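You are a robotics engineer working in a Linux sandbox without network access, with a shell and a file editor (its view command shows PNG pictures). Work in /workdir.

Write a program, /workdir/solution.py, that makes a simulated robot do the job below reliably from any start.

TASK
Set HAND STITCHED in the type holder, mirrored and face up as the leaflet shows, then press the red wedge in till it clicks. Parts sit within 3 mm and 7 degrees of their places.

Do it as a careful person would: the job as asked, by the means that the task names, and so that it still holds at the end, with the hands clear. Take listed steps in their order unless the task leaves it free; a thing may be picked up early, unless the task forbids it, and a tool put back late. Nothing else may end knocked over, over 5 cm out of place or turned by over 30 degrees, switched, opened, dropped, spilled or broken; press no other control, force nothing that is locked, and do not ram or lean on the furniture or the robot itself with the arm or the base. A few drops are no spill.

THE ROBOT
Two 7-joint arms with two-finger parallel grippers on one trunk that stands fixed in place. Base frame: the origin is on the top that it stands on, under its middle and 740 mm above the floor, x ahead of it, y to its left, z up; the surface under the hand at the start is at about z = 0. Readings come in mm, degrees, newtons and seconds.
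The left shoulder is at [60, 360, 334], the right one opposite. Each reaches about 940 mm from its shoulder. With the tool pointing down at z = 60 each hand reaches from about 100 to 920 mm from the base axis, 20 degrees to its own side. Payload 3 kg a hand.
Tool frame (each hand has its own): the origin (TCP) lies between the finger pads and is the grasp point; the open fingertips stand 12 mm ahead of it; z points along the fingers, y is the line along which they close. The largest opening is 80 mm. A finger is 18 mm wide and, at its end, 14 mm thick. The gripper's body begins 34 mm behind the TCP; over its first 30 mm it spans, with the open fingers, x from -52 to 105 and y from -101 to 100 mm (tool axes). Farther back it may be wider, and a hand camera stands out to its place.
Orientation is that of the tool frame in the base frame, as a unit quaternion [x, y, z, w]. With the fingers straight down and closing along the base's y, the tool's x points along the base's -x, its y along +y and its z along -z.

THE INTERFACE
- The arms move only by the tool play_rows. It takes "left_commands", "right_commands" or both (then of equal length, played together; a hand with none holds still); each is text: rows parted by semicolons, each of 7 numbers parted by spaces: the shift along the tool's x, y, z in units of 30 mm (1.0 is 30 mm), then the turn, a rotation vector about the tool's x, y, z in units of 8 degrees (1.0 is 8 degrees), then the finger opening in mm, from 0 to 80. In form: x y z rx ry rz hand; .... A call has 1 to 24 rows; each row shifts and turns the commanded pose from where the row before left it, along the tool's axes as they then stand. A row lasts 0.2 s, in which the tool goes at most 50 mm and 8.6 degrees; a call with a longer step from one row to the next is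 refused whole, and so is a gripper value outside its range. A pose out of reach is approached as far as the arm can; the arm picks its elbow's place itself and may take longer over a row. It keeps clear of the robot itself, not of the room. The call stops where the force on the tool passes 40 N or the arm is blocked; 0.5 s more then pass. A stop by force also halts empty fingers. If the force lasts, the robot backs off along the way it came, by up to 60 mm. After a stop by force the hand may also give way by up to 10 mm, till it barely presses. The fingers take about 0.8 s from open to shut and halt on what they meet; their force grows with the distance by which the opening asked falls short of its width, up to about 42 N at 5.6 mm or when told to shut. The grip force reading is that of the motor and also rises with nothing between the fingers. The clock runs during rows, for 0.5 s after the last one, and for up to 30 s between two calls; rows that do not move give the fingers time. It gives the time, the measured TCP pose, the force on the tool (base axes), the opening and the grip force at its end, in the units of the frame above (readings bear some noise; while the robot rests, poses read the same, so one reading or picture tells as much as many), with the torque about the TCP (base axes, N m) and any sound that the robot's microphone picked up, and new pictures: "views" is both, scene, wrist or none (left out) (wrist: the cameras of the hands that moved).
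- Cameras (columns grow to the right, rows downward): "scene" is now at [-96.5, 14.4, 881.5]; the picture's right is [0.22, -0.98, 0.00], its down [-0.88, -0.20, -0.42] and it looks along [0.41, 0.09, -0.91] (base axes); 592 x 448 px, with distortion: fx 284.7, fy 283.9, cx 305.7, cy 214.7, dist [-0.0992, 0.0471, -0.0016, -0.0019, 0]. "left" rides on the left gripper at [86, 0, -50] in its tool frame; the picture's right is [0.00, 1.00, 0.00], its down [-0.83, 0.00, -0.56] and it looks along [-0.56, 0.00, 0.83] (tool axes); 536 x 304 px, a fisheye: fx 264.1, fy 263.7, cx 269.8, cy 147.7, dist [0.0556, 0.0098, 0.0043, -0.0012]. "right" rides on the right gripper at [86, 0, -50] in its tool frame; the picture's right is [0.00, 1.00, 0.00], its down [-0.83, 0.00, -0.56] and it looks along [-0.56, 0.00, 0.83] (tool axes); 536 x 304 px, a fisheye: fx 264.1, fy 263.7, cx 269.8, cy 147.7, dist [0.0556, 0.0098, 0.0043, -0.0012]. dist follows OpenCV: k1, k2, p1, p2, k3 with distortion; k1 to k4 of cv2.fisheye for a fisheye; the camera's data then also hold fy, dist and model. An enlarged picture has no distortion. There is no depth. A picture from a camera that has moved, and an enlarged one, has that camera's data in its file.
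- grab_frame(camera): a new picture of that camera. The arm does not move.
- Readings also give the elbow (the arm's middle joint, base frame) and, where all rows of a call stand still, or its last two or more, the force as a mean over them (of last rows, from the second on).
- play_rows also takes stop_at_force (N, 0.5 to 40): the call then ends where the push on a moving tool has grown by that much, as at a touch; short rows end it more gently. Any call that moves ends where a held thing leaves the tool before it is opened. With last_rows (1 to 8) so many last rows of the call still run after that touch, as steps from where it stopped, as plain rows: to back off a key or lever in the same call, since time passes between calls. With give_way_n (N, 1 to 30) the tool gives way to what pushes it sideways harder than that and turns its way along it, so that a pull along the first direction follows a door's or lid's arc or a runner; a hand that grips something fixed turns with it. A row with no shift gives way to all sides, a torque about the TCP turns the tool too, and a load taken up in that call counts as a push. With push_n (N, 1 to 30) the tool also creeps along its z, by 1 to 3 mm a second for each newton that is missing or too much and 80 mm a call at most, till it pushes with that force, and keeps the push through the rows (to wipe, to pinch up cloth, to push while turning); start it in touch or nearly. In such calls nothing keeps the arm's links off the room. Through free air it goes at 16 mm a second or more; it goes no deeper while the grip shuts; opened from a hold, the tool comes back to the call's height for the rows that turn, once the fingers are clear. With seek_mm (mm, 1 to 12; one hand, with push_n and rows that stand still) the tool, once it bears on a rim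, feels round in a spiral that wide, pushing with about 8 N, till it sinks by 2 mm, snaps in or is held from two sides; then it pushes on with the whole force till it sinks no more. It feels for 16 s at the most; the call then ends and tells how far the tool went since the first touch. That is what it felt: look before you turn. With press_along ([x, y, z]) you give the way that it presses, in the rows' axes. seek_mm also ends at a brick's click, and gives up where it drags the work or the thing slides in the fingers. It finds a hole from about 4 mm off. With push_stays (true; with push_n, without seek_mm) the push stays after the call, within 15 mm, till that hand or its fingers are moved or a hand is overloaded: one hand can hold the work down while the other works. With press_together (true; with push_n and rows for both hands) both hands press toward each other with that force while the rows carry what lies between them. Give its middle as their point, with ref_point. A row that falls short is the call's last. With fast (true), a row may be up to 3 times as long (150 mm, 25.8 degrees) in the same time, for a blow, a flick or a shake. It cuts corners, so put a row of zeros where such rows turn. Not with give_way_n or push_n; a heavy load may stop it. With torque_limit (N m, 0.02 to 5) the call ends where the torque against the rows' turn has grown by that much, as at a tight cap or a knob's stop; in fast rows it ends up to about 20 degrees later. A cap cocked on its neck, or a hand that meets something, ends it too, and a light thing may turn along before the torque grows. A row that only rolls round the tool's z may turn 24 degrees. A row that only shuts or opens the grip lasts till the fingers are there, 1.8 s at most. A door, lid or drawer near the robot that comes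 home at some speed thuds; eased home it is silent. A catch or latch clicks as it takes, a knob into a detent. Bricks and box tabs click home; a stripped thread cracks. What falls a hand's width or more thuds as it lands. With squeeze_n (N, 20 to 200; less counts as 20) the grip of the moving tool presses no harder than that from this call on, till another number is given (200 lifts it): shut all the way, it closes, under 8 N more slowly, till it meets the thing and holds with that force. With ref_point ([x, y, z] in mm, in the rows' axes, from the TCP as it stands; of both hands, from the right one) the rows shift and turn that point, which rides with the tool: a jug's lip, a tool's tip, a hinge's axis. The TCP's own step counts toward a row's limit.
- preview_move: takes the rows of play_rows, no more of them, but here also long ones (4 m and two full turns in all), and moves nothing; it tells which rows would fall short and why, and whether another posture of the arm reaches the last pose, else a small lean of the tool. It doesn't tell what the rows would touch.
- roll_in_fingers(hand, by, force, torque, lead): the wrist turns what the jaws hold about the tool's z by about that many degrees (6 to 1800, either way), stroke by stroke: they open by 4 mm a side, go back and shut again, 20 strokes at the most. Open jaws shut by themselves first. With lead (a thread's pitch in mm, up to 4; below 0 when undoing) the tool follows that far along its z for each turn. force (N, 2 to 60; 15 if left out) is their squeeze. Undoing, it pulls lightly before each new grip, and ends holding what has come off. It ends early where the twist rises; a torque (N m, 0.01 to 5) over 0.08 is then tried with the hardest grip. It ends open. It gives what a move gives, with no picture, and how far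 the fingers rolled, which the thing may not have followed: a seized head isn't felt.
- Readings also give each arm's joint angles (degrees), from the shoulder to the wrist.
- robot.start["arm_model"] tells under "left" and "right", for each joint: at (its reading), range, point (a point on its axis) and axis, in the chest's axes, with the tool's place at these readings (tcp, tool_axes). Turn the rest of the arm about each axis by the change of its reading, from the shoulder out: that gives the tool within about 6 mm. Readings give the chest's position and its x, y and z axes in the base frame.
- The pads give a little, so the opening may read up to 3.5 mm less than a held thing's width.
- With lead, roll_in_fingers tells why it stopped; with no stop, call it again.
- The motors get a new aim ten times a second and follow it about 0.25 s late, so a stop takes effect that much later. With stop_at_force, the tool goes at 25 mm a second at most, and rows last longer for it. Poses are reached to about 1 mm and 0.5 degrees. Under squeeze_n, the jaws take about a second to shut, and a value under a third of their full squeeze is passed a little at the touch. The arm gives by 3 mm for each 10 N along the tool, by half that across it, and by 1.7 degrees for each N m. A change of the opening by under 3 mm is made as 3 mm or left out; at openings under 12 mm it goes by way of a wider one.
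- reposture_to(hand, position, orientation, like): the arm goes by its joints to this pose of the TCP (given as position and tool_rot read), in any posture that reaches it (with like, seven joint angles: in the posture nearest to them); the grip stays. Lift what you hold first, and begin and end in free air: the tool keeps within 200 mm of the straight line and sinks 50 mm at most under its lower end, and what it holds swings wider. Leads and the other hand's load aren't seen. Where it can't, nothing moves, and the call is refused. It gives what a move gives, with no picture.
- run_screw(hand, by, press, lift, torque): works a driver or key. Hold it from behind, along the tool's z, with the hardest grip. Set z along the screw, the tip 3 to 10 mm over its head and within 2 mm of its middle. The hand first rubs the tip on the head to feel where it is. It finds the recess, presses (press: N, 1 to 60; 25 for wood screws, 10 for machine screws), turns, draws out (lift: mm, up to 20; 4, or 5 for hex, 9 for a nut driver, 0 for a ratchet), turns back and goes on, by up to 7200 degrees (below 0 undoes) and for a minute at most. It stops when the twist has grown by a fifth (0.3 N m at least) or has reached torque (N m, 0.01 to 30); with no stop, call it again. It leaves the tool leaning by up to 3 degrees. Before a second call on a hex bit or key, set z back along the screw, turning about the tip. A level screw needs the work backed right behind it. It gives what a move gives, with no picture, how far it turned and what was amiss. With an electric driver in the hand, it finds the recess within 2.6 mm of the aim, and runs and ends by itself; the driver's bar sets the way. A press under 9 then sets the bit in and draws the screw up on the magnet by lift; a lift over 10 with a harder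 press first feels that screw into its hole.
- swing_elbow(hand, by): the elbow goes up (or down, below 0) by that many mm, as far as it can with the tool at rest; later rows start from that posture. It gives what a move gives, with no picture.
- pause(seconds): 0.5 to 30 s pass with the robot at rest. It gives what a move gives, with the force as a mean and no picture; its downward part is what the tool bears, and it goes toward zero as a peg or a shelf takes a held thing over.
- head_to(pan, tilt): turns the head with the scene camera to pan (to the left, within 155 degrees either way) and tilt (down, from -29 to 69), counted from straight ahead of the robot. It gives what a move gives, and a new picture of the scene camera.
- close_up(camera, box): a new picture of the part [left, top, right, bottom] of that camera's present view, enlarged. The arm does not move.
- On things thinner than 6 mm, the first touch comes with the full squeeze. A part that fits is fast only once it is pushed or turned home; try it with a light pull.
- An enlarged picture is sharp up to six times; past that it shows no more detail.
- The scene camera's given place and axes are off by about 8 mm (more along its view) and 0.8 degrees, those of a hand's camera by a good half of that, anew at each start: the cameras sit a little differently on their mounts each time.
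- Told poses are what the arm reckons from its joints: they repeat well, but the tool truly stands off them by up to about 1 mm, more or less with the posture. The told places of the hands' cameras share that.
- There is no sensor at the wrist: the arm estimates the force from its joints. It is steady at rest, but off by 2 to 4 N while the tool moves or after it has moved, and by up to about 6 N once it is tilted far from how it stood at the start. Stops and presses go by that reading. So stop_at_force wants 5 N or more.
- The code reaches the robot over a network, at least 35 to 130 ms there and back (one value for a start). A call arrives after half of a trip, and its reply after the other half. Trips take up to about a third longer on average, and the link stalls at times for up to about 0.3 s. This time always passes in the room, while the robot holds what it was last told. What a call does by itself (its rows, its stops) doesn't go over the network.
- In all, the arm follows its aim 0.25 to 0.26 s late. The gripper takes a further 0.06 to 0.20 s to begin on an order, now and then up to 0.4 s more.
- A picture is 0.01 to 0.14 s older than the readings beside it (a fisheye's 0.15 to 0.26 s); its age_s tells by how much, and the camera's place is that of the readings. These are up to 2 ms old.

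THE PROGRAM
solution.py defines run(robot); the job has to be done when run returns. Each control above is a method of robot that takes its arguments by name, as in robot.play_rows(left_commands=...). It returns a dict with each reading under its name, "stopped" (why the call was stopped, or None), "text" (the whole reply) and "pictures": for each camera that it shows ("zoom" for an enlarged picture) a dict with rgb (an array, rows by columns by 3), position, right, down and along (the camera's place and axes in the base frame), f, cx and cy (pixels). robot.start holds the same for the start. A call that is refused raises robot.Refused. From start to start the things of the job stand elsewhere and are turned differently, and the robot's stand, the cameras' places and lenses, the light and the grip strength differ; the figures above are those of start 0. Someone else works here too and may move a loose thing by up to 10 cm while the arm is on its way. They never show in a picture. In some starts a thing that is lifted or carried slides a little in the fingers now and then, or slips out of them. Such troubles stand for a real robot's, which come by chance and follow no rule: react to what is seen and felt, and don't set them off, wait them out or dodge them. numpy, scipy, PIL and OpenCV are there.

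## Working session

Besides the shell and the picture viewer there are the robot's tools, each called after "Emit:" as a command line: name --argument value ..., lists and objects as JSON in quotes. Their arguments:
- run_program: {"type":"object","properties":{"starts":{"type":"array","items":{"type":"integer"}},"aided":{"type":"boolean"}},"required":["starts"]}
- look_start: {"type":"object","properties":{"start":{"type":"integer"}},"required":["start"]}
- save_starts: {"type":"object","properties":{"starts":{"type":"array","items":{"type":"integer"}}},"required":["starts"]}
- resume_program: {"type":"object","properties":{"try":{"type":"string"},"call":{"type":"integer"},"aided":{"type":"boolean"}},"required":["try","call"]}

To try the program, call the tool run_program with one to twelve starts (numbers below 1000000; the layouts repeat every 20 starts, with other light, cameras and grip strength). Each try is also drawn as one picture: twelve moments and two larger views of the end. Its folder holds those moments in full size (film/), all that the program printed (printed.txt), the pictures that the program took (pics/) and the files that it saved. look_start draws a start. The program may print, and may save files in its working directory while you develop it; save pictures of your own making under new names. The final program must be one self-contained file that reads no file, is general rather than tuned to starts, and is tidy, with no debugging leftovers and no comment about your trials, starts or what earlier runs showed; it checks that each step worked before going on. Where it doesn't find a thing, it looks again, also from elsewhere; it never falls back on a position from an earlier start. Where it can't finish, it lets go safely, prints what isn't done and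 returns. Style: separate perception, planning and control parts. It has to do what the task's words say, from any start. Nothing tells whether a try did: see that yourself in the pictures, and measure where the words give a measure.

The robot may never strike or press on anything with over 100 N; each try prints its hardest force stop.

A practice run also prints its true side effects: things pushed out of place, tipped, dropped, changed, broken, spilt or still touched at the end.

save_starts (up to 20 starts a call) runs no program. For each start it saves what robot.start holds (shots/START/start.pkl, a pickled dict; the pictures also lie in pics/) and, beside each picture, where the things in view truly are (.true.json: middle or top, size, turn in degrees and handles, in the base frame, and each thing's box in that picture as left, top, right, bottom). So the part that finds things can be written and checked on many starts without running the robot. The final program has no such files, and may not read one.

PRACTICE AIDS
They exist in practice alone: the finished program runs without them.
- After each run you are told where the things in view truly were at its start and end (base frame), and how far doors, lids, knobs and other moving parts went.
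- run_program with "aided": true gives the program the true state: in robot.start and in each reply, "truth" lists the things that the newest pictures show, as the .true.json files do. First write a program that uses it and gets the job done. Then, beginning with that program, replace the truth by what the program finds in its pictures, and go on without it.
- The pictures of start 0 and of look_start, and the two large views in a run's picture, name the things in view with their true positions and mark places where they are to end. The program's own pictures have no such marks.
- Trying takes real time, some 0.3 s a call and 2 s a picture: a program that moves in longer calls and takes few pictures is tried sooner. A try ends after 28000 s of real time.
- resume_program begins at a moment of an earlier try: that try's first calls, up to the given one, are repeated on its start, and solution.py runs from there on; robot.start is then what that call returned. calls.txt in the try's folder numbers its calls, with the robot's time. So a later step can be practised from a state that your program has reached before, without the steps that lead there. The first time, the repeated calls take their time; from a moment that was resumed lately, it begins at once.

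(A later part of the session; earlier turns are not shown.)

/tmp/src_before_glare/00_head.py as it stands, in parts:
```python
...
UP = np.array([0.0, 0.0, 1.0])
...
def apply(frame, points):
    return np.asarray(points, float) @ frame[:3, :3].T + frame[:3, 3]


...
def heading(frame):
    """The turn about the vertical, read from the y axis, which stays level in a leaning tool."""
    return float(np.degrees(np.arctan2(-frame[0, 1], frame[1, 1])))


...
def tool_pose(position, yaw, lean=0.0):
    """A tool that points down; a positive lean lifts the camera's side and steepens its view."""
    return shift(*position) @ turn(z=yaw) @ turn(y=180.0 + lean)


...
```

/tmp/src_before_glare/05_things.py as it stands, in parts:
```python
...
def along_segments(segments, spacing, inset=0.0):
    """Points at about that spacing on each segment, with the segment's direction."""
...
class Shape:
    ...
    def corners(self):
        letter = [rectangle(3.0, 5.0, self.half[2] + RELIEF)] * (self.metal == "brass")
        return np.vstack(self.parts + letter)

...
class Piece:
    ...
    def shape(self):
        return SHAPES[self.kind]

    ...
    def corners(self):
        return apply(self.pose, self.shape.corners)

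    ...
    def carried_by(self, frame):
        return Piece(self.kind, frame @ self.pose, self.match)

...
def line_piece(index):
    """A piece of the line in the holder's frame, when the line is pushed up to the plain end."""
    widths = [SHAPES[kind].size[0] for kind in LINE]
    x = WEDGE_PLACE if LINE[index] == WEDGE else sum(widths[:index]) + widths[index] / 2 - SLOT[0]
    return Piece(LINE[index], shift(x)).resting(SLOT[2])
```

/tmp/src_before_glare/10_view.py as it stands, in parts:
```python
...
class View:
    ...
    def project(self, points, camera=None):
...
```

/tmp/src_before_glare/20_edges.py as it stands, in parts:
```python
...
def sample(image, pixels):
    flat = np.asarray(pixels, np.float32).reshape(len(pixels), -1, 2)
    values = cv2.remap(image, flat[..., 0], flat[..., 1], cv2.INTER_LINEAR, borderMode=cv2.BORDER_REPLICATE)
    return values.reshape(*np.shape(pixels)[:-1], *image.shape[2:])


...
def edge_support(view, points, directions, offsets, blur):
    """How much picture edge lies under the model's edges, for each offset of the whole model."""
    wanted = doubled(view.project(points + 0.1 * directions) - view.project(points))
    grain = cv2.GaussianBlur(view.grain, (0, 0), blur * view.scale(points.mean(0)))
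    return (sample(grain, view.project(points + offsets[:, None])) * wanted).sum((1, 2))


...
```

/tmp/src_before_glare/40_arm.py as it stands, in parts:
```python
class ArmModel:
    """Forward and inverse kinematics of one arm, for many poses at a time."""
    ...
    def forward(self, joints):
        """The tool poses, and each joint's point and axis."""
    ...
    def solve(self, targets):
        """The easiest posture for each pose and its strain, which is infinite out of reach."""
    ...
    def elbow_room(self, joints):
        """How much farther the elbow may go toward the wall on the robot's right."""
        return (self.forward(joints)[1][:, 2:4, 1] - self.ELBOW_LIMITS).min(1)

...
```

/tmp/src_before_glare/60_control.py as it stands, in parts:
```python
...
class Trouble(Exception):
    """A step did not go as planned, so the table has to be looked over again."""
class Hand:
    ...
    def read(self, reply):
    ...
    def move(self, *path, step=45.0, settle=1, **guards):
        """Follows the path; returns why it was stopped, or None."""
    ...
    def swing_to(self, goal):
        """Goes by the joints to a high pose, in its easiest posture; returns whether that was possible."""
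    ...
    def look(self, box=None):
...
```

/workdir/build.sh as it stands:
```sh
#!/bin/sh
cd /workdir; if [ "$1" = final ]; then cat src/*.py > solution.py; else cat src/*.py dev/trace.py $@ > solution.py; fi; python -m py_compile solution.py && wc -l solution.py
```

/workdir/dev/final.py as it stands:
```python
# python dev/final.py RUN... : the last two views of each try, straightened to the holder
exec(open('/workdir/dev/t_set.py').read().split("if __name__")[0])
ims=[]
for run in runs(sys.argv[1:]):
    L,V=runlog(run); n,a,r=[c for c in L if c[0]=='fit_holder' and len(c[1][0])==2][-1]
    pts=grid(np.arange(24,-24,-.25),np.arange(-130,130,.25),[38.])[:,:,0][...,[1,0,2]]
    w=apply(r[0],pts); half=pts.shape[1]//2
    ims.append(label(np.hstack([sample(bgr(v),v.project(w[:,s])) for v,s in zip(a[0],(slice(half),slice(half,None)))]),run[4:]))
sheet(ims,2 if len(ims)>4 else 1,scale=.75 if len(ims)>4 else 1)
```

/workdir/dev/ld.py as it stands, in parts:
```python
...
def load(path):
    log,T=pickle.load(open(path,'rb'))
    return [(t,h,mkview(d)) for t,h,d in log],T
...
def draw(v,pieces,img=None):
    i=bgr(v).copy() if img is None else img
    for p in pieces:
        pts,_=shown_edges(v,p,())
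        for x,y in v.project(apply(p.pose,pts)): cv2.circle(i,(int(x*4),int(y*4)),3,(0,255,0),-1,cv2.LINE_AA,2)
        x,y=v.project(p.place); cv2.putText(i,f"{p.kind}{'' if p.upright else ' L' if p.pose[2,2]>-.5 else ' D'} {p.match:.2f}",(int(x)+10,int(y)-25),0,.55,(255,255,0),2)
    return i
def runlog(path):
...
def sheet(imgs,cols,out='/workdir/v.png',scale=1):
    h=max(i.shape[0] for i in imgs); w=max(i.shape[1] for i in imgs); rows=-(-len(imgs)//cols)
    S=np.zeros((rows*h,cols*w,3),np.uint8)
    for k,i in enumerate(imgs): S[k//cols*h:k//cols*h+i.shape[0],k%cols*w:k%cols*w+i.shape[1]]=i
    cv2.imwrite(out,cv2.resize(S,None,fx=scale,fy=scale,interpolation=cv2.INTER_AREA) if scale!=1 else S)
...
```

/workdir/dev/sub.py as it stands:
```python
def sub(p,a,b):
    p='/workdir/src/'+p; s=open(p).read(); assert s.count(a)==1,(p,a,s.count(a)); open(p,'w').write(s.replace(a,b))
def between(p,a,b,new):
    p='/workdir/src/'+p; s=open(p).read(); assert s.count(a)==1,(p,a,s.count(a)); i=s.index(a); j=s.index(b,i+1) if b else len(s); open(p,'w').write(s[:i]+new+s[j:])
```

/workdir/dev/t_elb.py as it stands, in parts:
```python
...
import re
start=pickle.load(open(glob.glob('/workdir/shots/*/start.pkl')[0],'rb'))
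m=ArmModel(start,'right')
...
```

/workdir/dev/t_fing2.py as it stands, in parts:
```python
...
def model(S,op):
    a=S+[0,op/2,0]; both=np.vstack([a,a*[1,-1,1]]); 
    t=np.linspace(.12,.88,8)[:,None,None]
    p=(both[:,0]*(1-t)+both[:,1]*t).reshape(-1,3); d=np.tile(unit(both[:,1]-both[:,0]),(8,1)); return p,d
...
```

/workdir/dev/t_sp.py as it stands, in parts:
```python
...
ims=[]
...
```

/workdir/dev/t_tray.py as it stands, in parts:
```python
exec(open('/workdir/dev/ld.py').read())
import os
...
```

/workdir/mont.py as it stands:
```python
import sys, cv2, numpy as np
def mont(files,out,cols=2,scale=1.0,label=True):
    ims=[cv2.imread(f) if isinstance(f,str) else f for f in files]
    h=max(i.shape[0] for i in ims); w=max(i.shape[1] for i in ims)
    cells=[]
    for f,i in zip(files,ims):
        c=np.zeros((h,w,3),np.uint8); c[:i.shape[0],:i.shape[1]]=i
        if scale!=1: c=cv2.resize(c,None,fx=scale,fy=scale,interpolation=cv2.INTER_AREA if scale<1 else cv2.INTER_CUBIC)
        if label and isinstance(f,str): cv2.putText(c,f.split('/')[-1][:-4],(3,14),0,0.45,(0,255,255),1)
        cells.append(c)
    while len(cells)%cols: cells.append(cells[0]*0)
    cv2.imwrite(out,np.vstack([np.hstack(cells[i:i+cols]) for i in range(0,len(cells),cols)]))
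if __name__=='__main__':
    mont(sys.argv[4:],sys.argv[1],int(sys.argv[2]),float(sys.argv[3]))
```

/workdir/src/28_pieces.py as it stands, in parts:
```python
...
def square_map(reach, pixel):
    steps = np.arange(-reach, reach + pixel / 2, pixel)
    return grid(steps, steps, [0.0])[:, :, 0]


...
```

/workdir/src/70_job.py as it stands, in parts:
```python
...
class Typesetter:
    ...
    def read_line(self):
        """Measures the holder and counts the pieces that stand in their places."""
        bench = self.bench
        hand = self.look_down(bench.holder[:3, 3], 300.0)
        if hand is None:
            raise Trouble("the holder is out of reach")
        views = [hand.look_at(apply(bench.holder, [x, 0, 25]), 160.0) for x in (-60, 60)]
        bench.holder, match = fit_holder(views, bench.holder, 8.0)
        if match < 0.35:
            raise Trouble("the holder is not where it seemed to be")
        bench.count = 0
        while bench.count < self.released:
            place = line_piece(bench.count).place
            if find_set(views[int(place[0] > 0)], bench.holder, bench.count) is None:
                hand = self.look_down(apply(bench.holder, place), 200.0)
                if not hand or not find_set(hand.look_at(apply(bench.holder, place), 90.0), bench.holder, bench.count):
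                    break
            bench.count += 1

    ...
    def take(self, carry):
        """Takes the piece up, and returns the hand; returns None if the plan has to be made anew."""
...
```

```bash
cd /workdir && cat > /tmp/t.py <<'EOF'
exec(open('/workdir/dev/ld.py').read())
st=pickle.load(open(sorted(glob.glob('/workdir/shots/*/start.pkl'))[0],'rb'))
m=ArmModel(st,'right'); print(m.shoulder)
rest=tool_pose((390.0,m.shoulder[1],560.0),0.0); (e,),_=m.solve([rest])
for q in ([92,3,-47,138,4,40,43],[93,0,-45,140,1,40,48]):
    print(m.elbow_room(np.linspace(q,e,20)).round(0))
    t=m.forward(np.array([q],float))[0][0]; (e2,),_=m.solve([t]); print(e2,m.elbow_room(np.linspace(q,e2,10)).round(0),m.elbow_room(np.linspace(e2,e,10)).round(0))
L,V=runlog('023_start148'); ims=[]
for n,a,res in L:
    if n=='find_set' and a[2]==15:
        v,holder,index=a; nominal=line_piece(15); piece=nominal.carried_by(holder); x,y,z=piece.shape.half
        points, directions = along_segments([[(end, -y, z), (end, y, z)] for end in (-x, x)], 1.0, 1.0)
        steps = np.arange(-4.0, 6.1, 0.25)
        support = edge_support(v, apply(piece.pose, points), directions @ holder[:3, :3].T,np.outer(steps, holder[:3, 0]), 0.3) / len(points) - 0.015 * steps**2
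        knob=apply(holder@nominal.pose,square_map(3.0,1.0)+UP*piece.shape.corners[:,2].max())
        print(v.n,support.max(),steps[support.argmax()],np.median(sample(v.hues,v.project(knob))[...,:2].sum(-1)))
        ims.append(draw(v,[piece]))
sheet(ims,3)
EOF
python /tmp/t.py; grep -h "find_set.* 15 nom" runs/023*/out.txt | sed -E 's/.*=> //; s/z\[[^]]*\]//' | tr '\n' ' '
```

```text
[  59.8 -359.9  334.2]
[107.  95.  83.  72.  60.  47.  35.  24.  15.   7.   1.  -3.  -5.  -5.  -2.   3.  10.  20.  32.  45.]
[ 43.21   2.04   1.67 138.03   0.49  39.92  45.53] [107. 106. 105. 104. 103. 102. 101. 100.  99.  98.] [98. 82. 68. 53. 41. 34. 30. 31. 36. 45.]
[90. 79. 68. 58. 48. 38. 27. 17.  9.  2. -3. -6. -7. -6. -3.  2. 10. 20. 32. 45.]
[ 46.04  -0.     1.96 140.     1.    40.    48.  ] [90. 90. 90. 90. 90. 90. 90. 90. 90. 90.] [90. 75. 63. 50. 39. 32. 29. 30. 35. 45.]
108 0.22314920824008866 -3.0 0.22178523
115 0.6144842420845497 -1.25 0.35819307
117 0.5560924046174774 -1.25 0.3115118
<# [100.8   0.   27. ] h-0.0  m0.42> (0.0s) <# [98.  0. 27.] h-0.0  m0.78> (0.0s) <# [100.   0.  27.] h-0.0  m0.45> (0.0s) <# [98.3  0.  27. ] h-0.0  m0.83> (0.0s) <# [99.8  0.  27. ] h-0.0  m0.38> (0.0s) <# [99.  0. 27.] h-0.0  m0.76> (0.0s) <# [100.5   0.   27. ] h-0.0  m0.44> (0.0s) <# [99.  0. 27.] h-0.0  m0.79> (0.0s) <# [100.   0.  27.] h-0.0  m0.39> (0.0s) <# [99.3  0.  27. ] h-0.0  m0.82> (0.0s) <# [100.   0.  27.] h-0.0  m0.44> (0.0s) <# [99.3  0.  27. ] h-0.0  m0.81> (0.0s) <# [100.3   0.   27. ] h-0.0  m0.47> (0.0s) <# [99.5  0.  27. ] h-0.0  m0.80> (0.0s) None (0.0s) <# [98.  0. 27.] h-0.0  m0.61> (0.0s) <# [98.  0. 27.] h-0.0  m0.56> (0.0s) <# [100.5   0.   27. ] h-0.0  m0.49> (0.0s) <# [99.5  0.  27. ] h-0.0  m0.87> (0.0s) 
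```

View /workdir/v.png

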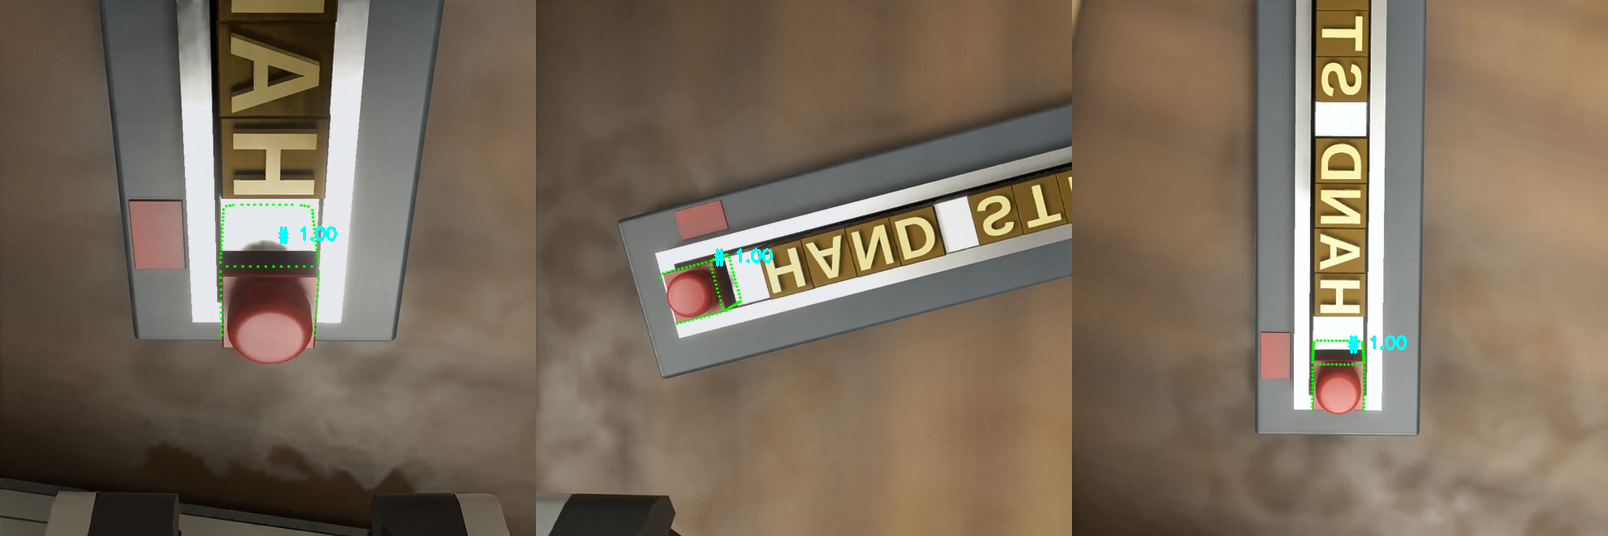

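```bash
cd /workdir && python - <<'EOF'
exec(open('dev/sub.py').read())
between('60_control.py','        rest = tool_pose((390.0','    def look(self','''        side = self.model.shoulder[1]
        rest = tool_pose((390.0, side, 560.0), 0.0)
        for y in (0.0, 0.6 * side, 0.3 * side):
            if self.swing_to(rest) or self.swing_to(self.aim) and self.swing_to(rest):
                self.parked = True
                return
            self.move(tool_pose((380.0, y, raised[2, 3]), heading(raised)))
        raise Trouble(f"the {self.name} arm cannot get back to its rest")

''')
EOF
./build.sh; python dev/final.py 023 2>&1 | tail -3
```

```text
2125 solution.py
```

View /workdir/v.png

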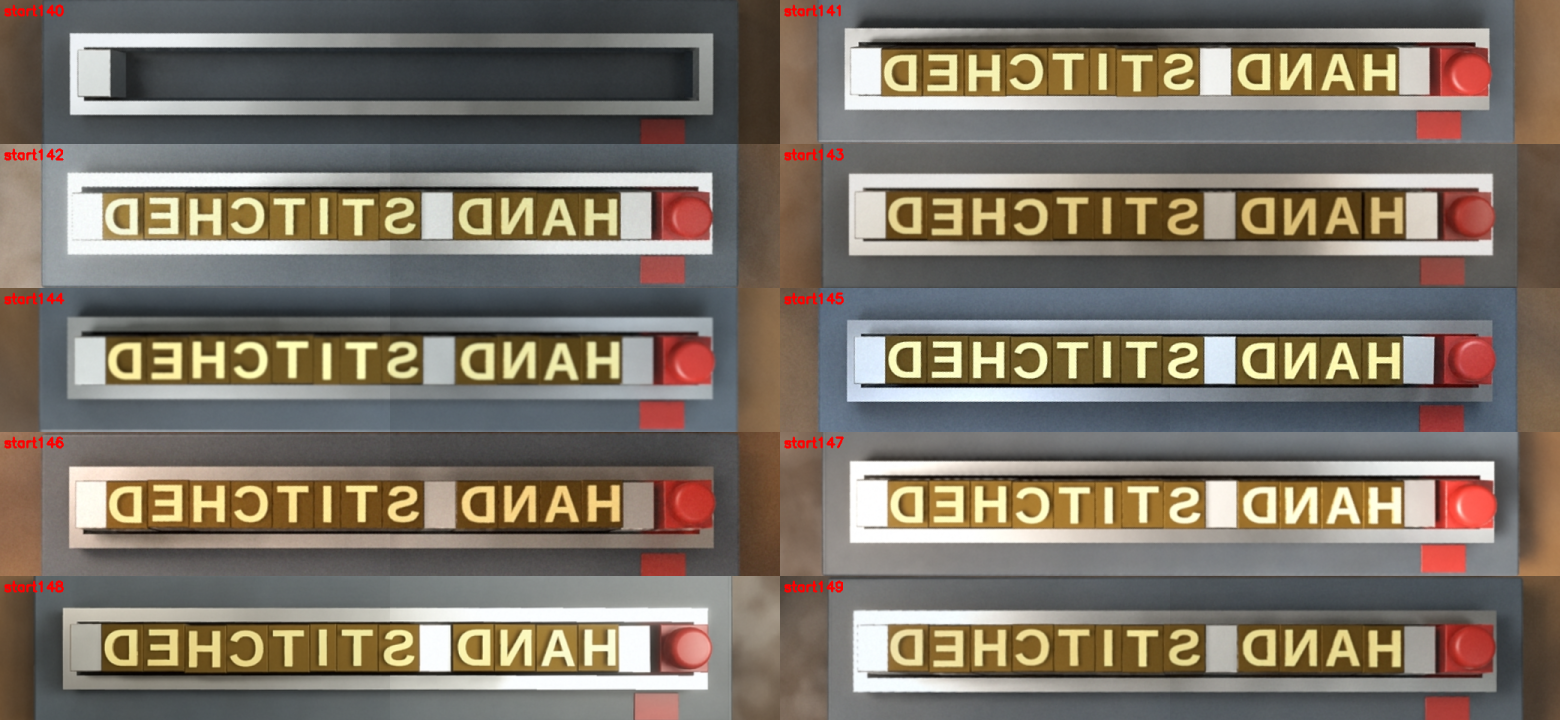

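Emit:
run_program --starts '[150,151,152,153,154,155,156,157,158,159,160]'

```text
start 150: the program ran to its end; ended at 600 s after 354 calls; force stops 0; side effects: none; picture: runs/024_start150/film.png
truly, at the start (base frame, mm): type holder middle [310.0, 42.0, 13.0], turned -177.0 degrees; spacer block middle [286.0, -239.0, 15.0], turned -167.0 degrees; letter d type middle [244.0, 360.0, 17.0], turned -89.0 degrees; letter e type middle [310.0, -277.0, 17.0], turned -115.0 degrees; letter h type middle [245.0, -255.0, 17.0], turned 92.0 degrees; letter c type middle [331.0, -194.0, 17.0], turned -159.0 degrees; letter t type middle [295.0, -155.0, 17.0], turned -95.0 degrees; letter i type middle [345.0, -155.0, 17.0], turned -96.0 degrees; letter t type middle [244.0, 310.0, 17.0], turned -91.0 degrees; letter s type middle [245.0, -155.0, 17.0], turned -88.0 degrees; spacer block middle [294.0, 360.0, 15.0], turned -85.0 degrees; letter d type middle [343.0, 259.0, 17.0], turned -87.0 degrees; letter n type middle [243.0, 260.0, 17.0], turned 92.0 degrees; letter a type middle [293.0, 260.0, 17.0], turned -85.0 degrees; letter h type middle [344.0, 359.0, 17.0], turned -85.0 degrees; spacer block middle [344.0, 309.0, 15.0], turned -2.0 degrees
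truly, at the end (base frame, mm): type holder middle [310.0, 42.0, 13.0], turned -177.0 degrees; spacer block middle [227.0, 37.0, 26.0], turned -177.0 degrees; letter d type middle [281.0, 40.0, 28.0], turned -177.0 degrees; letter e type middle [385.0, 46.0, 28.0], turned -177.0 degrees; letter h type middle [371.0, 45.0, 28.0], turned -177.0 degrees; letter c type middle [357.0, 45.0, 28.0], turned -177.0 degrees; letter t type middle [343.0, 44.0, 28.0], turned -177.0 degrees; letter i type middle [332.0, 43.0, 28.0], turned -177.0 degrees; letter t type middle [320.0, 43.0, 28.0], turned -177.0 degrees; letter s type middle [306.0, 42.0, 28.0], turned -177.0 degrees; spacer block middle [294.0, 41.0, 26.0], turned -177.0 degrees; letter d type middle [399.0, 47.0, 28.0], turned -177.0 degrees; letter n type middle [268.0, 40.0, 28.0], turned -177.0 degrees; letter a type middle [254.0, 39.0, 28.0], turned -177.0 degrees; letter h type middle [240.0, 38.0, 28.0], turned 3.0 degrees; spacer block middle [412.0, 48.0, 26.0], turned 3.0 degrees
The line is set and the wedge has clicked in.

start 151: the program ran to its end; ended at 954 s after 557 calls; force stops 0; side effects: none; picture: runs/024_start151/film.png
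truly, at the start (base frame, mm): type holder middle [295.0, 97.0, 13.0], turned 153.0 degrees; spacer block middle [282.0, -250.0, 15.0], turned -42.0 degrees; letter d type middle [254.0, 370.0, 17.0], turned -93.0 degrees; letter e type middle [345.0, -255.0, 17.0], turned -90.0 degrees; letter h type middle [245.0, -255.0, 17.0], turned 92.0 degrees; letter c type middle [331.0, -188.0, 17.0], turned -119.0 degrees; letter t type middle [329.0, -222.0, 17.0], turned 169.0 degrees; letter i type middle [345.0, -155.0, 17.0], turned -96.0 degrees; letter t type middle [250.0, 320.0, 17.0], turned -95.0 degrees; letter s type middle [260.0, -150.0, 17.0], turned 8.0 degrees; spacer block middle [304.0, 366.0, 15.0], turned -89.0 degrees; letter d type middle [346.0, 262.0, 17.0], turned -91.0 degrees; letter n type middle [246.0, 270.0, 17.0], turned 88.0 degrees; letter a type middle [296.0, 266.0, 17.0], turned -89.0 degrees; letter h type middle [354.0, 362.0, 17.0], turned -89.0 degrees; spacer block middle [350.0, 312.0, 15.0], turned -6.0 degrees
truly, at the end (base frame, mm): type holder middle [295.0, 97.0, 13.0], turned 153.0 degrees; spacer block middle [221.0, 135.0, 26.0], turned -27.0 degrees; letter d type middle [270.0, 110.0, 28.0], turned 153.0 degrees; letter e type middle [363.0, 64.0, 28.0], turned 153.0 degrees; letter h type middle [232.0, 129.0, 28.0], turned 153.0 degrees; letter c type middle [338.0, 76.0, 28.0], turned 153.0 degrees; letter t type middle [325.0, 82.0, 28.0], turned 153.0 degrees; letter i type middle [315.0, 88.0, 28.0], turned -27.0 degrees; letter t type middle [304.0, 92.0, 28.0], turned 153.0 degrees; letter s type middle [292.0, 99.0, 28.0], turned 153.0 degrees; spacer block middle [281.0, 105.0, 26.0], turned 153.0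 degrees; letter d type middle [375.0, 57.0, 28.0], turned 153.0 degrees; letter n type middle [257.0, 116.0, 28.0], turned 153.0 degrees; letter a type middle [245.0, 123.0, 28.0], turned 153.0 degrees; letter h type middle [350.0, 70.0, 28.0], turned -27.0 degrees; spacer block middle [386.0, 51.0, 26.0], turned -27.0 degrees
The line is set and the wedge has clicked in.

start 152: the program ran to its end; ended at 553 s after 330 calls; force stops 0; side effects: none; picture: runs/024_start152/film.png
truly, at the start (base frame, mm): type holder middle [321.0, -13.0, 13.0], turned -15.0 degrees; spacer block middle [325.0, -175.0, 15.0], turned -13.0 degrees; letter d type middle [247.0, 350.0, 17.0], turned -86.0 degrees; letter e type middle [331.0, -265.0, 17.0], turned 43.0 degrees; letter h type middle [299.0, -278.0, 17.0], turned -6.0 degrees; letter c type middle [363.0, -217.0, 17.0], turned 96.0 degrees; letter t type middle [278.0, -159.0, 17.0], turned 114.0 degrees; letter i type middle [358.0, -168.0, 17.0], turned 87.0 degrees; letter t type middle [249.0, 300.0, 17.0], turned -88.0 degrees; letter s type middle [263.0, -258.0, 17.0], turned -89.0 degrees; spacer block middle [297.0, 352.0, 15.0], turned -82.0 degrees; letter d type middle [351.0, 255.0, 17.0], turned -84.0 degrees; letter n type middle [251.0, 250.0, 17.0], turned 95.0 degrees; letter a type middle [301.0, 252.0, 17.0], turned -81.0 degrees; letter h type middle [347.0, 355.0, 17.0], turned -82.0 degrees; spacer block middle [349.0, 305.0, 15.0], turned 1.0 degrees
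truly, at the end (base frame, mm): type holder middle [321.0, -13.0, 13.0], turned -14.0 degrees; spacer block middle [337.0, -17.0, 26.0], turned -14.0 degrees; letter d type middle [349.0, -20.0, 28.0], turned -14.0 degrees; letter e type middle [248.0, 6.0, 28.0], turned -15.0 degrees; letter h type middle [262.0, 3.0, 28.0], turned -15.0 degrees; letter c type middle [275.0, -1.0, 28.0], turned -15.0 degrees; letter t type middle [289.0, -5.0, 28.0], turned -15.0 degrees; letter i type middle [300.0, -7.0, 28.0], turned 165.0 degrees; letter t type middle [311.0, -11.0, 28.0], turned -15.0 degrees; letter s type middle [325.0, -14.0, 28.0], turned -14.0 degrees; spacer block middle [402.0, -34.0, 26.0], turned -15.0 degrees; letter d type middle [235.0, 10.0, 28.0], turned -15.0 degrees; letter n type middle [363.0, -23.0, 28.0], turned 166.0 degrees; letter a type middle [376.0, -27.0, 28.0], turned -14.0 degrees; letter h type middle [390.0, -30.0, 28.0], turned -14.0 degrees; spacer block middle [223.0, 12.0, 26.0], turned -15.0 degrees
The line is set and the wedge has clicked in.

start 153: the program ran to its end; ended at 627 s after 358 calls; force stops 0; side effects: none; picture: runs/024_start153/film.png
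truly, at the start (base frame, mm): type holder middle [312.0, 76.0, 13.0], turned 53.0 degrees; spacer block middle [308.0, -272.0, 15.0], turned 151.0 degrees; letter d type middle [238.0, 361.0, 17.0], turned -87.0 degrees; letter e type middle [345.0, -255.0, 17.0], turned -90.0 degrees; letter h type middle [245.0, -255.0, 17.0], turned 92.0 degrees; letter c type middle [345.0, -205.0, 17.0], turned -86.0 degrees; letter t type middle [295.0, -155.0, 17.0], turned -95.0 degrees; letter i type middle [345.0, -155.0, 17.0], turned -96.0 degrees; letter t type middle [239.0, 311.0, 17.0], turned -89.0 degrees; letter s type middle [253.0, -173.0, 17.0], turned -62.0 degrees; spacer block middle [288.0, 362.0, 15.0], turned -83.0 degrees; letter d type middle [341.0, 263.0, 17.0], turned -85.0 degrees; letter n type middle [241.0, 261.0, 17.0], turned 94.0 degrees; letter a type middle [291.0, 262.0, 17.0], turned -83.0 degrees; letter h type middle [338.0, 363.0, 17.0], turned -83.0 degrees; spacer block middle [339.0, 313.0, 15.0], turned 0.0 degrees
truly, at the end (base frame, mm): type holder middle [312.0, 76.0, 13.0], turned 53.0 degrees; spacer block middle [362.0, 143.0, 26.0], turned 53.0 degrees; letter d type middle [329.0, 99.0, 28.0], turned 53.0 degrees; letter e type middle [267.0, 16.0, 28.0], turned 53.0 degrees; letter h type middle [275.0, 27.0, 28.0], turned 53.0 degrees; letter c type middle [284.0, 38.0, 28.0], turned 53.0 degrees; letter t type middle [292.0, 49.0, 28.0], turned 53.0 degrees; letter i type middle [299.0, 58.0, 28.0], turned -127.0 degrees; letter t type middle [306.0, 68.0, 28.0], turned 53.0 degrees; letter s type middle [314.0, 79.0, 28.0], turned 53.0 degrees; spacer block middle [321.0, 89.0, 26.0], turned 53.0 degrees;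 letter d type middle [259.0, 4.0, 28.0], turned 53.0 degrees; letter n type middle [337.0, 110.0, 28.0], turned 53.0 degrees; letter a type middle [346.0, 121.0, 28.0], turned 53.0 degrees; letter h type middle [354.0, 132.0, 28.0], turned 53.0 degrees; spacer block middle [251.0, -5.0, 26.0], turned -127.0 degrees
The line is set and the wedge has clicked in.

start 154: the program ran to its end; ended at 504 s after 326 calls; force stops 0; side effects: none; picture: runs/024_start154/film.png
truly, at the start (base frame, mm): type holder middle [300.0, 44.0, 13.0], turned -44.0 degrees; spacer block middle [295.0, -255.0, 15.0], turned -87.0 degrees; letter e type middle [345.0, -255.0, 17.0], turned -90.0 degrees; letter h type middle [263.0, -251.0, 17.0], turned 5.0 degrees; letter c type middle [348.0, -225.0, 17.0], turned 32.0 degrees; letter t type middle [295.0, -155.0, 17.0], turned -95.0 degrees; letter i type middle [345.0, -155.0, 17.0], turned -96.0 degrees; letter s type middle [245.0, -155.0, 17.0], turned -88.0 degrees; spacer block middle [322.0, 360.0, 15.0], turned -93.0 degrees; letter d type middle [357.0, 253.0, 17.0], turned -95.0 degrees; letter n type middle [258.0, 268.0, 17.0], turned 84.0 degrees; letter a type middle [307.0, 261.0, 17.0], turned -93.0 degrees; letter h type middle [371.0, 352.0, 17.0], turned -93.0 degrees; spacer block middle [364.0, 303.0, 15.0], turned -10.0 degrees; locking wedge middle [245.0, -205.0, 19.0], turned 84.0 degrees; type leaflet middle [583.0, 129.0, 133.0], turned -95.0 degrees
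truly, at the end (base frame, mm): type holder middle [300.0, 44.0, 13.0], turned -44.0 degrees; spacer block middle [360.0, -14.0, 26.0], turned -44.0 degrees; letter d type middle [321.0, 24.0, 28.0], turned -44.0 degrees; letter e type middle [246.0, 96.0, 28.0], turned -44.0 degrees; letter h type middle [351.0, -5.0, 28.0], turned 136.0 degrees; letter c type middle [266.0, 77.0, 28.0], turned -44.0 degrees; letter t type middle [293.0, 51.0, 28.0], turned -44.0 degrees; letter i type middle [284.0, 59.0, 28.0], turned -44.0 degrees; letter t type middle [276.0, 67.0, 28.0], turned -44.0 degrees; letter s type middle [303.0, 41.0, 28.0], turned -44.0 degrees; spacer block middle [312.0, 33.0, 26.0], turned -44.0 degrees; letter d type middle [236.0, 106.0, 28.0], turned -44.0 degrees; letter n type middle [331.0, 14.0, 28.0], turned 136.0 degrees; letter a type middle [341.0, 5.0, 28.0], turned -44.0 degrees; letter h type middle [256.0, 86.0, 28.0], turned -44.0 degrees; spacer block middle [227.0, 114.0, 26.0], turned -44.0 degrees
The line is set and the wedge has clicked in.

start 155: the program ran to its end; ended at 895 s after 505 calls; force stops 0; side effects: none; picture: runs/024_start155/film.png
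truly, at the start (base frame, mm): type holder middle [336.0, 145.0, 13.0], turned 30.0 degrees; letter d type middle [257.0, 411.0, 17.0], turned -88.0 degrees; letter e type middle [346.0, -212.0, 17.0], turned -90.0 degrees; letter c type middle [346.0, -162.0, 17.0], turned -85.0 degrees; letter i type middle [358.0, -116.0, 17.0], turned 7.0 degrees; letter t type middle [257.0, 361.0, 17.0], turned -90.0 degrees; spacer block middle [307.0, 411.0, 15.0], turned -84.0 degrees; letter d type middle [357.0, 311.0, 17.0], turned -86.0 degrees; letter n type middle [257.0, 311.0, 17.0], turned 93.0 degrees; letter a type middle [307.0, 311.0, 17.0], turned -84.0 degrees; letter h type middle [357.0, 411.0, 17.0], turned -84.0 degrees; spacer block middle [357.0, 361.0, 15.0], turned -1.0 degrees; type leaflet middle [593.0, 90.0, 133.0], turned -91.0 degrees; letter p type middle [307.0, 361.0, 17.0], turned -94.0 degrees; second type case middle [296.0, -163.0, 5.0], turned -90.0 degrees; first type case middle [307.0, 361.0, 5.0], turned -90.0 degrees
truly, at the end (base frame, mm): type holder middle [336.0, 145.0, 13.0], turned 30.0 degrees; spacer block middle [349.0, 153.0, 26.0], turned -150.0 degrees; letter d type middle [360.0, 159.0, 28.0], turned 30.0 degrees; letter e type middle [271.0, 107.0, 28.0], turned 30.0 degrees; letter h type middle [282.0, 114.0, 28.0], turned 30.0 degrees; letter c type middle [295.0, 121.0, 28.0], turned 30.0 degrees; letter t type middle [307.0, 128.0, 28.0], turned 30.0 degrees; letter i type middle [317.0, 134.0, 28.0], turned 30.0 degrees; letter t type middle [326.0, 140.0, 28.0], turned 30.0 degrees; letter s type middle [339.0, 147.0, 28.0], turned 30.0 degrees; spacer block middle [407.0, 187.0, 26.0], turned 30.0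 degrees; letter d type middle [258.0, 100.0, 28.0], turned 30.0 degrees; letter n type middle [372.0, 166.0, 28.0], turned 30.0 degrees; letter a type middle [384.0, 174.0, 28.0], turned 30.0 degrees; letter h type middle [396.0, 181.0, 28.0], turned -150.0 degrees; spacer block middle [248.0, 94.0, 26.0], turned -150.0 degrees
The line is set and the wedge has clicked in.

start 156: the program ran to its end; ended at 843 s after 484 calls; force stops 0; side effects: none; picture: runs/024_start156/film.png
truly, at the start (base frame, mm): type holder middle [247.0, 179.0, 13.0], turned -40.0 degrees; spacer block middle [287.0, -168.0, 15.0], turned -93.0 degrees; letter d type middle [261.0, 470.0, 17.0], turned -95.0 degrees; letter e type middle [350.0, -170.0, 17.0], turned 42.0 degrees; letter h type middle [253.0, -164.0, 17.0], turned -57.0 degrees; letter c type middle [342.0, -123.0, 17.0], turned -91.0 degrees; letter t type middle [284.0, -70.0, 17.0], turned -115.0 degrees; letter i type middle [338.0, -82.0, 17.0], turned 146.0 degrees; letter t type middle [255.0, 420.0, 17.0], turned -97.0 degrees; letter s type middle [248.0, -63.0, 17.0], turned -94.0 degrees; spacer block middle [310.0, 464.0, 15.0], turned -91.0 degrees; letter d type middle [348.0, 359.0, 17.0], turned -93.0 degrees; letter n type middle [249.0, 371.0, 17.0], turned 86.0 degrees; letter a type middle [298.0, 365.0, 17.0], turned -91.0 degrees; letter h type middle [360.0, 458.0, 17.0], turned -91.0 degrees; spacer block middle [354.0, 408.0, 15.0], turned -8.0 degrees
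truly, at the end (base frame, mm): type holder middle [247.0, 179.0, 13.0], turned -40.0 degrees; spacer block middle [287.0, -168.0, 15.0], turned -93.0 degrees; letter d type middle [261.0, 470.0, 17.0], turned -95.0 degrees; letter e type middle [350.0, -170.0, 17.0], turned 42.0 degrees; letter h type middle [253.0, -164.0, 17.0], turned -57.0 degrees; letter c type middle [342.0, -123.0, 17.0], turned -91.0 degrees; letter t type middle [284.0, -70.0, 17.0], turned -115.0 degrees; letter i type middle [338.0, -82.0, 17.0], turned 146.0 degrees; letter t type middle [255.0, 420.0, 17.0], turned -97.0 degrees; letter s type middle [248.0, -63.0, 17.0], turned -94.0 degrees; spacer block middle [310.0, 464.0, 15.0], turned -91.0 degrees; letter d type middle [348.0, 359.0, 17.0], turned -93.0 degrees; letter n type middle [249.0, 371.0, 17.0], turned 86.0 degrees; letter a type middle [298.0, 365.0, 17.0], turned -91.0 degrees; letter h type middle [360.0, 458.0, 17.0], turned -91.0 degrees; spacer block middle [389.0, 241.0, 10.0], turned -8.0 degrees
Not done: the right arm falls short. 0 of 16 parts were last seen in place; the wedge is not locked.

start 157: the program ran to its end; ended at 657 s after 381 calls; force stops 0; side effects: none; picture: runs/024_start157/film.png
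truly, at the start (base frame, mm): type holder middle [290.0, 108.0, 13.0], turned -32.0 degrees; spacer block middle [281.0, -242.0, 15.0], turned 14.0 degrees; letter d type middle [228.0, 359.0, 17.0], turned -85.0 degrees; letter e type middle [325.0, -269.0, 17.0], turned 18.0 degrees; letter h type middle [342.0, -236.0, 17.0], turned 136.0 degrees; letter c type middle [364.0, -204.0, 17.0], turned 36.0 degrees; letter t type middle [315.0, -173.0, 17.0], turned 70.0 degrees; letter i type middle [349.0, -164.0, 17.0], turned -104.0 degrees; letter t type middle [231.0, 309.0, 17.0], turned -87.0 degrees; letter s type middle [249.0, -274.0, 17.0], turned -25.0 degrees; spacer block middle [277.0, 362.0, 15.0], turned -81.0 degrees; letter d type middle [333.0, 265.0, 17.0], turned -83.0 degrees; letter n type middle [234.0, 259.0, 17.0], turned 96.0 degrees; letter a type middle [284.0, 262.0, 17.0], turned -81.0 degrees; letter h type middle [327.0, 365.0, 17.0], turned -81.0 degrees; spacer block middle [330.0, 315.0, 15.0], turned 2.0 degrees
truly, at the end (base frame, mm): type holder middle [290.0, 108.0, 13.0], turned -32.0 degrees; spacer block middle [361.0, 64.0, 26.0], turned 148.0 degrees; letter d type middle [314.0, 93.0, 28.0], turned -32.0 degrees; letter e type middle [226.0, 148.0, 28.0], turned -32.0 degrees; letter h type middle [349.0, 71.0, 28.0], turned 148.0 degrees; letter c type middle [250.0, 134.0, 28.0], turned -32.0 degrees; letter t type middle [281.0, 114.0, 28.0], turned -32.0 degrees; letter i type middle [271.0, 120.0, 28.0], turned 148.0 degrees; letter t type middle [261.0, 126.0, 28.0], turned -32.0 degrees; letter s type middle [293.0, 106.0, 28.0], turned -32.0 degrees; spacer block middle [303.0, 100.0, 26.0], turned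 -32.0 degrees; letter d type middle [214.0, 156.0, 28.0], turned -32.0 degrees; letter n type middle [326.0, 85.0, 28.0], turned 148.0 degrees; letter a type middle [337.0, 78.0, 28.0], turned -32.0 degrees; letter h type middle [237.0, 141.0, 28.0], turned -32.0 degrees; spacer block middle [203.0, 162.0, 26.0], turned -32.0 degrees
The line is set and the wedge has clicked in.

start 158: the program ran to its end; ended at 712 s after 383 calls; force stops 0; side effects: none; picture: runs/024_start158/film.png
truly, at the start (base frame, mm): type holder middle [348.0, -80.0, 13.0], turned -133.0 degrees; spacer block middle [322.0, -376.0, 15.0], turned 169.0 degrees; letter d type middle [250.0, 239.0, 17.0], turned -100.0 degrees; letter e type middle [248.0, -341.0, 17.0], turned 11.0 degrees; letter h type middle [249.0, -375.0, 17.0], turned -95.0 degrees; letter c type middle [345.0, -305.0, 17.0], turned -86.0 degrees; letter t type middle [295.0, -255.0, 17.0], turned -95.0 degrees; letter i type middle [345.0, -255.0, 17.0], turned -96.0 degrees; letter t type middle [239.0, 190.0, 17.0], turned -103.0 degrees; letter s type middle [245.0, -255.0, 17.0], turned -88.0 degrees; spacer block middle [298.0, 229.0, 15.0], turned -96.0 degrees; letter d type middle [326.0, 121.0, 17.0], turned -98.0 degrees; letter n type middle [229.0, 142.0, 17.0], turned 81.0 degrees; letter a type middle [277.0, 131.0, 17.0], turned -96.0 degrees; letter h type middle [347.0, 218.0, 17.0], turned -96.0 degrees; spacer block middle [337.0, 169.0, 15.0], turned -13.0 degrees
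truly, at the end (base frame, mm): type holder middle [348.0, -80.0, 13.0], turned -133.0 degrees; spacer block middle [322.0, -376.0, 15.0], turned 169.0 degrees; letter d type middle [250.0, 239.0, 17.0], turned -100.0 degrees; letter e type middle [248.0, -341.0, 17.0], turned 11.0 degrees; letter h type middle [249.0, -375.0, 17.0], turned -95.0 degrees; letter c type middle [345.0, -305.0, 17.0], turned -86.0 degrees; letter t type middle [295.0, -255.0, 17.0], turned -95.0 degrees; letter i type middle [345.0, -255.0, 17.0], turned -96.0 degrees; letter t type middle [239.0, 190.0, 17.0], turned -103.0 degrees; letter s type middle [245.0, -255.0, 17.0], turned -88.0 degrees; spacer block middle [298.0, 229.0, 15.0], turned -96.0 degrees; letter d type middle [326.0, 121.0, 17.0], turned -98.0 degrees; letter n type middle [229.0, 142.0, 17.0], turned 81.0 degrees; letter a type middle [277.0, 131.0, 17.0], turned -96.0 degrees; letter h type middle [347.0, 218.0, 17.0], turned -96.0 degrees; spacer block middle [337.0, 169.0, 15.0], turned -13.0 degrees
Not done: there is no way to take a spacer. 0 of 16 parts were last seen in place; the wedge is not locked.

start 159: the program ran to its end; ended at 958 s after 524 calls; force stops 0; side effects: none; picture: runs/024_start159/film.png
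truly, at the start (base frame, mm): type holder middle [263.0, -63.0, 13.0], turned -166.0 degrees; spacer block middle [293.0, -378.0, 15.0], turned 3.0 degrees; letter d type middle [236.0, 256.0, 17.0], turned -81.0 degrees; letter e type middle [328.0, -340.0, 17.0], turned 1.0 degrees; letter h type middle [245.0, -355.0, 17.0], turned 92.0 degrees; letter c type middle [367.0, -302.0, 17.0], turned -131.0 degrees; letter t type middle [292.0, -273.0, 17.0], turned -153.0 degrees; letter i type middle [329.0, -272.0, 17.0], turned -1.0 degrees; letter t type middle [242.0, 206.0, 17.0], turned -83.0 degrees; letter s type middle [245.0, -255.0, 17.0], turned -88.0 degrees; letter d type middle [348.0, 169.0, 17.0], turned -79.0 degrees; letter n type middle [249.0, 156.0, 17.0], turned 100.0 degrees; letter a type middle [298.0, 163.0, 17.0], turned -77.0 degrees; letter h type middle [335.0, 268.0, 17.0], turned -77.0 degrees; spacer block middle [342.0, 219.0, 15.0], turned 6.0 degrees; locking wedge middle [360.0, -339.0, 13.0], turned 80.0 degrees
truly, at the end (base frame, mm): type holder middle [263.0, -63.0, 13.0], turned -166.0 degrees; spacer block middle [362.0, -39.0, 26.0], turned 14.0 degrees; letter d type middle [235.0, -70.0, 28.0], turned -166.0 degrees; letter e type middle [336.0, -45.0, 28.0], turned -166.0 degrees; letter h type middle [245.0, -355.0, 17.0], turned 92.0 degrees; letter c type middle [309.0, -52.0, 28.0], turned -166.0 degrees; letter t type middle [273.0, -61.0, 28.0], turned -166.0 degrees; letter i type middle [285.0, -58.0, 28.0], turned 14.0 degrees; letter t type middle [296.0, -55.0, 28.0], turned -166.0 degrees; letter s type middle [260.0, -64.0, 28.0], turned -166.0 degrees; spacer block middle [248.0, -67.0, 26.0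], turned -166.0 degrees; letter d type middle [350.0, -42.0, 28.0], turned -166.0 degrees; letter n type middle [222.0, -73.0, 28.0], turned -166.0 degrees; letter h type middle [323.0, -48.0, 28.0], turned -166.0 degrees; spacer block middle [342.0, 219.0, 15.0], turned 6.0 degrees; locking wedge middle [360.0, -339.0, 13.0], turned 151.0 degrees
Not done: 89.0 is not a number from 0 to 80. 12 of 16 parts were last seen in place; the wedge is not locked.

start 160: the program ran to its end; ended at 661 s after 383 calls; force stops 0; side effects: none; picture: runs/024_start160/film.png
truly, at the start (base frame, mm): type holder middle [320.0, -8.0, 13.0], turned -1.0 degrees; spacer block middle [295.0, -255.0, 15.0], turned -87.0 degrees; letter d type middle [230.0, 363.0, 17.0], turned -84.0 degrees; letter e type middle [345.0, -255.0, 17.0], turned -90.0 degrees; letter h type middle [245.0, -255.0, 17.0], turned 92.0 degrees; letter c type middle [326.0, -219.0, 17.0], turned -61.0 degrees; letter t type middle [295.0, -155.0, 17.0], turned -95.0 degrees; letter i type middle [345.0, -155.0, 17.0], turned -96.0 degrees; letter t type middle [233.0, 313.0, 17.0], turned -86.0 degrees; letter s type middle [245.0, -155.0, 17.0], turned -88.0 degrees; spacer block middle [279.0, 367.0, 15.0], turned -80.0 degrees; letter d type middle [337.0, 271.0, 17.0], turned -82.0 degrees; letter n type middle [237.0, 263.0, 17.0], turned 97.0 degrees; letter a type middle [287.0, 267.0, 17.0], turned -80.0 degrees; letter h type middle [329.0, 370.0, 17.0], turned -80.0 degrees; spacer block middle [333.0, 321.0, 15.0], turned 3.0 degrees
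truly, at the end (base frame, mm): type holder middle [320.0, -8.0, 13.0], turned -1.0 degrees; spacer block middle [218.0, -7.0, 26.0], turned 179.0 degrees; letter d type middle [349.0, -8.0, 28.0], turned -1.0 degrees; letter e type middle [245.0, -7.0, 28.0], turned -1.0 degrees; letter h type middle [259.0, -7.0, 28.0], turned -1.0 degrees; letter c type middle [273.0, -7.0, 28.0], turned -1.0 degrees; letter t type middle [287.0, -8.0, 28.0], turned -1.0 degrees; letter i type middle [298.0, -8.0, 28.0], turned 179.0 degrees; letter t type middle [310.0, -8.0, 28.0], turned -1.0 degrees; letter s type middle [324.0, -8.0, 28.0], turned -1.0 degrees; spacer block middle [336.0, -8.0, 26.0], turned -1.0 degrees; letter d type middle [231.0, -7.0, 28.0], turned -1.0 degrees; letter n type middle [363.0, -9.0, 28.0], turned 179.0 degrees; letter a type middle [377.0, -9.0, 28.0], turned -1.0 degrees; letter h type middle [391.0, -9.0, 28.0], turned -1.0 degrees; spacer block middle [404.0, -9.0, 26.0], turned -1.0 degrees
The line is set and the wedge has clicked in.
```

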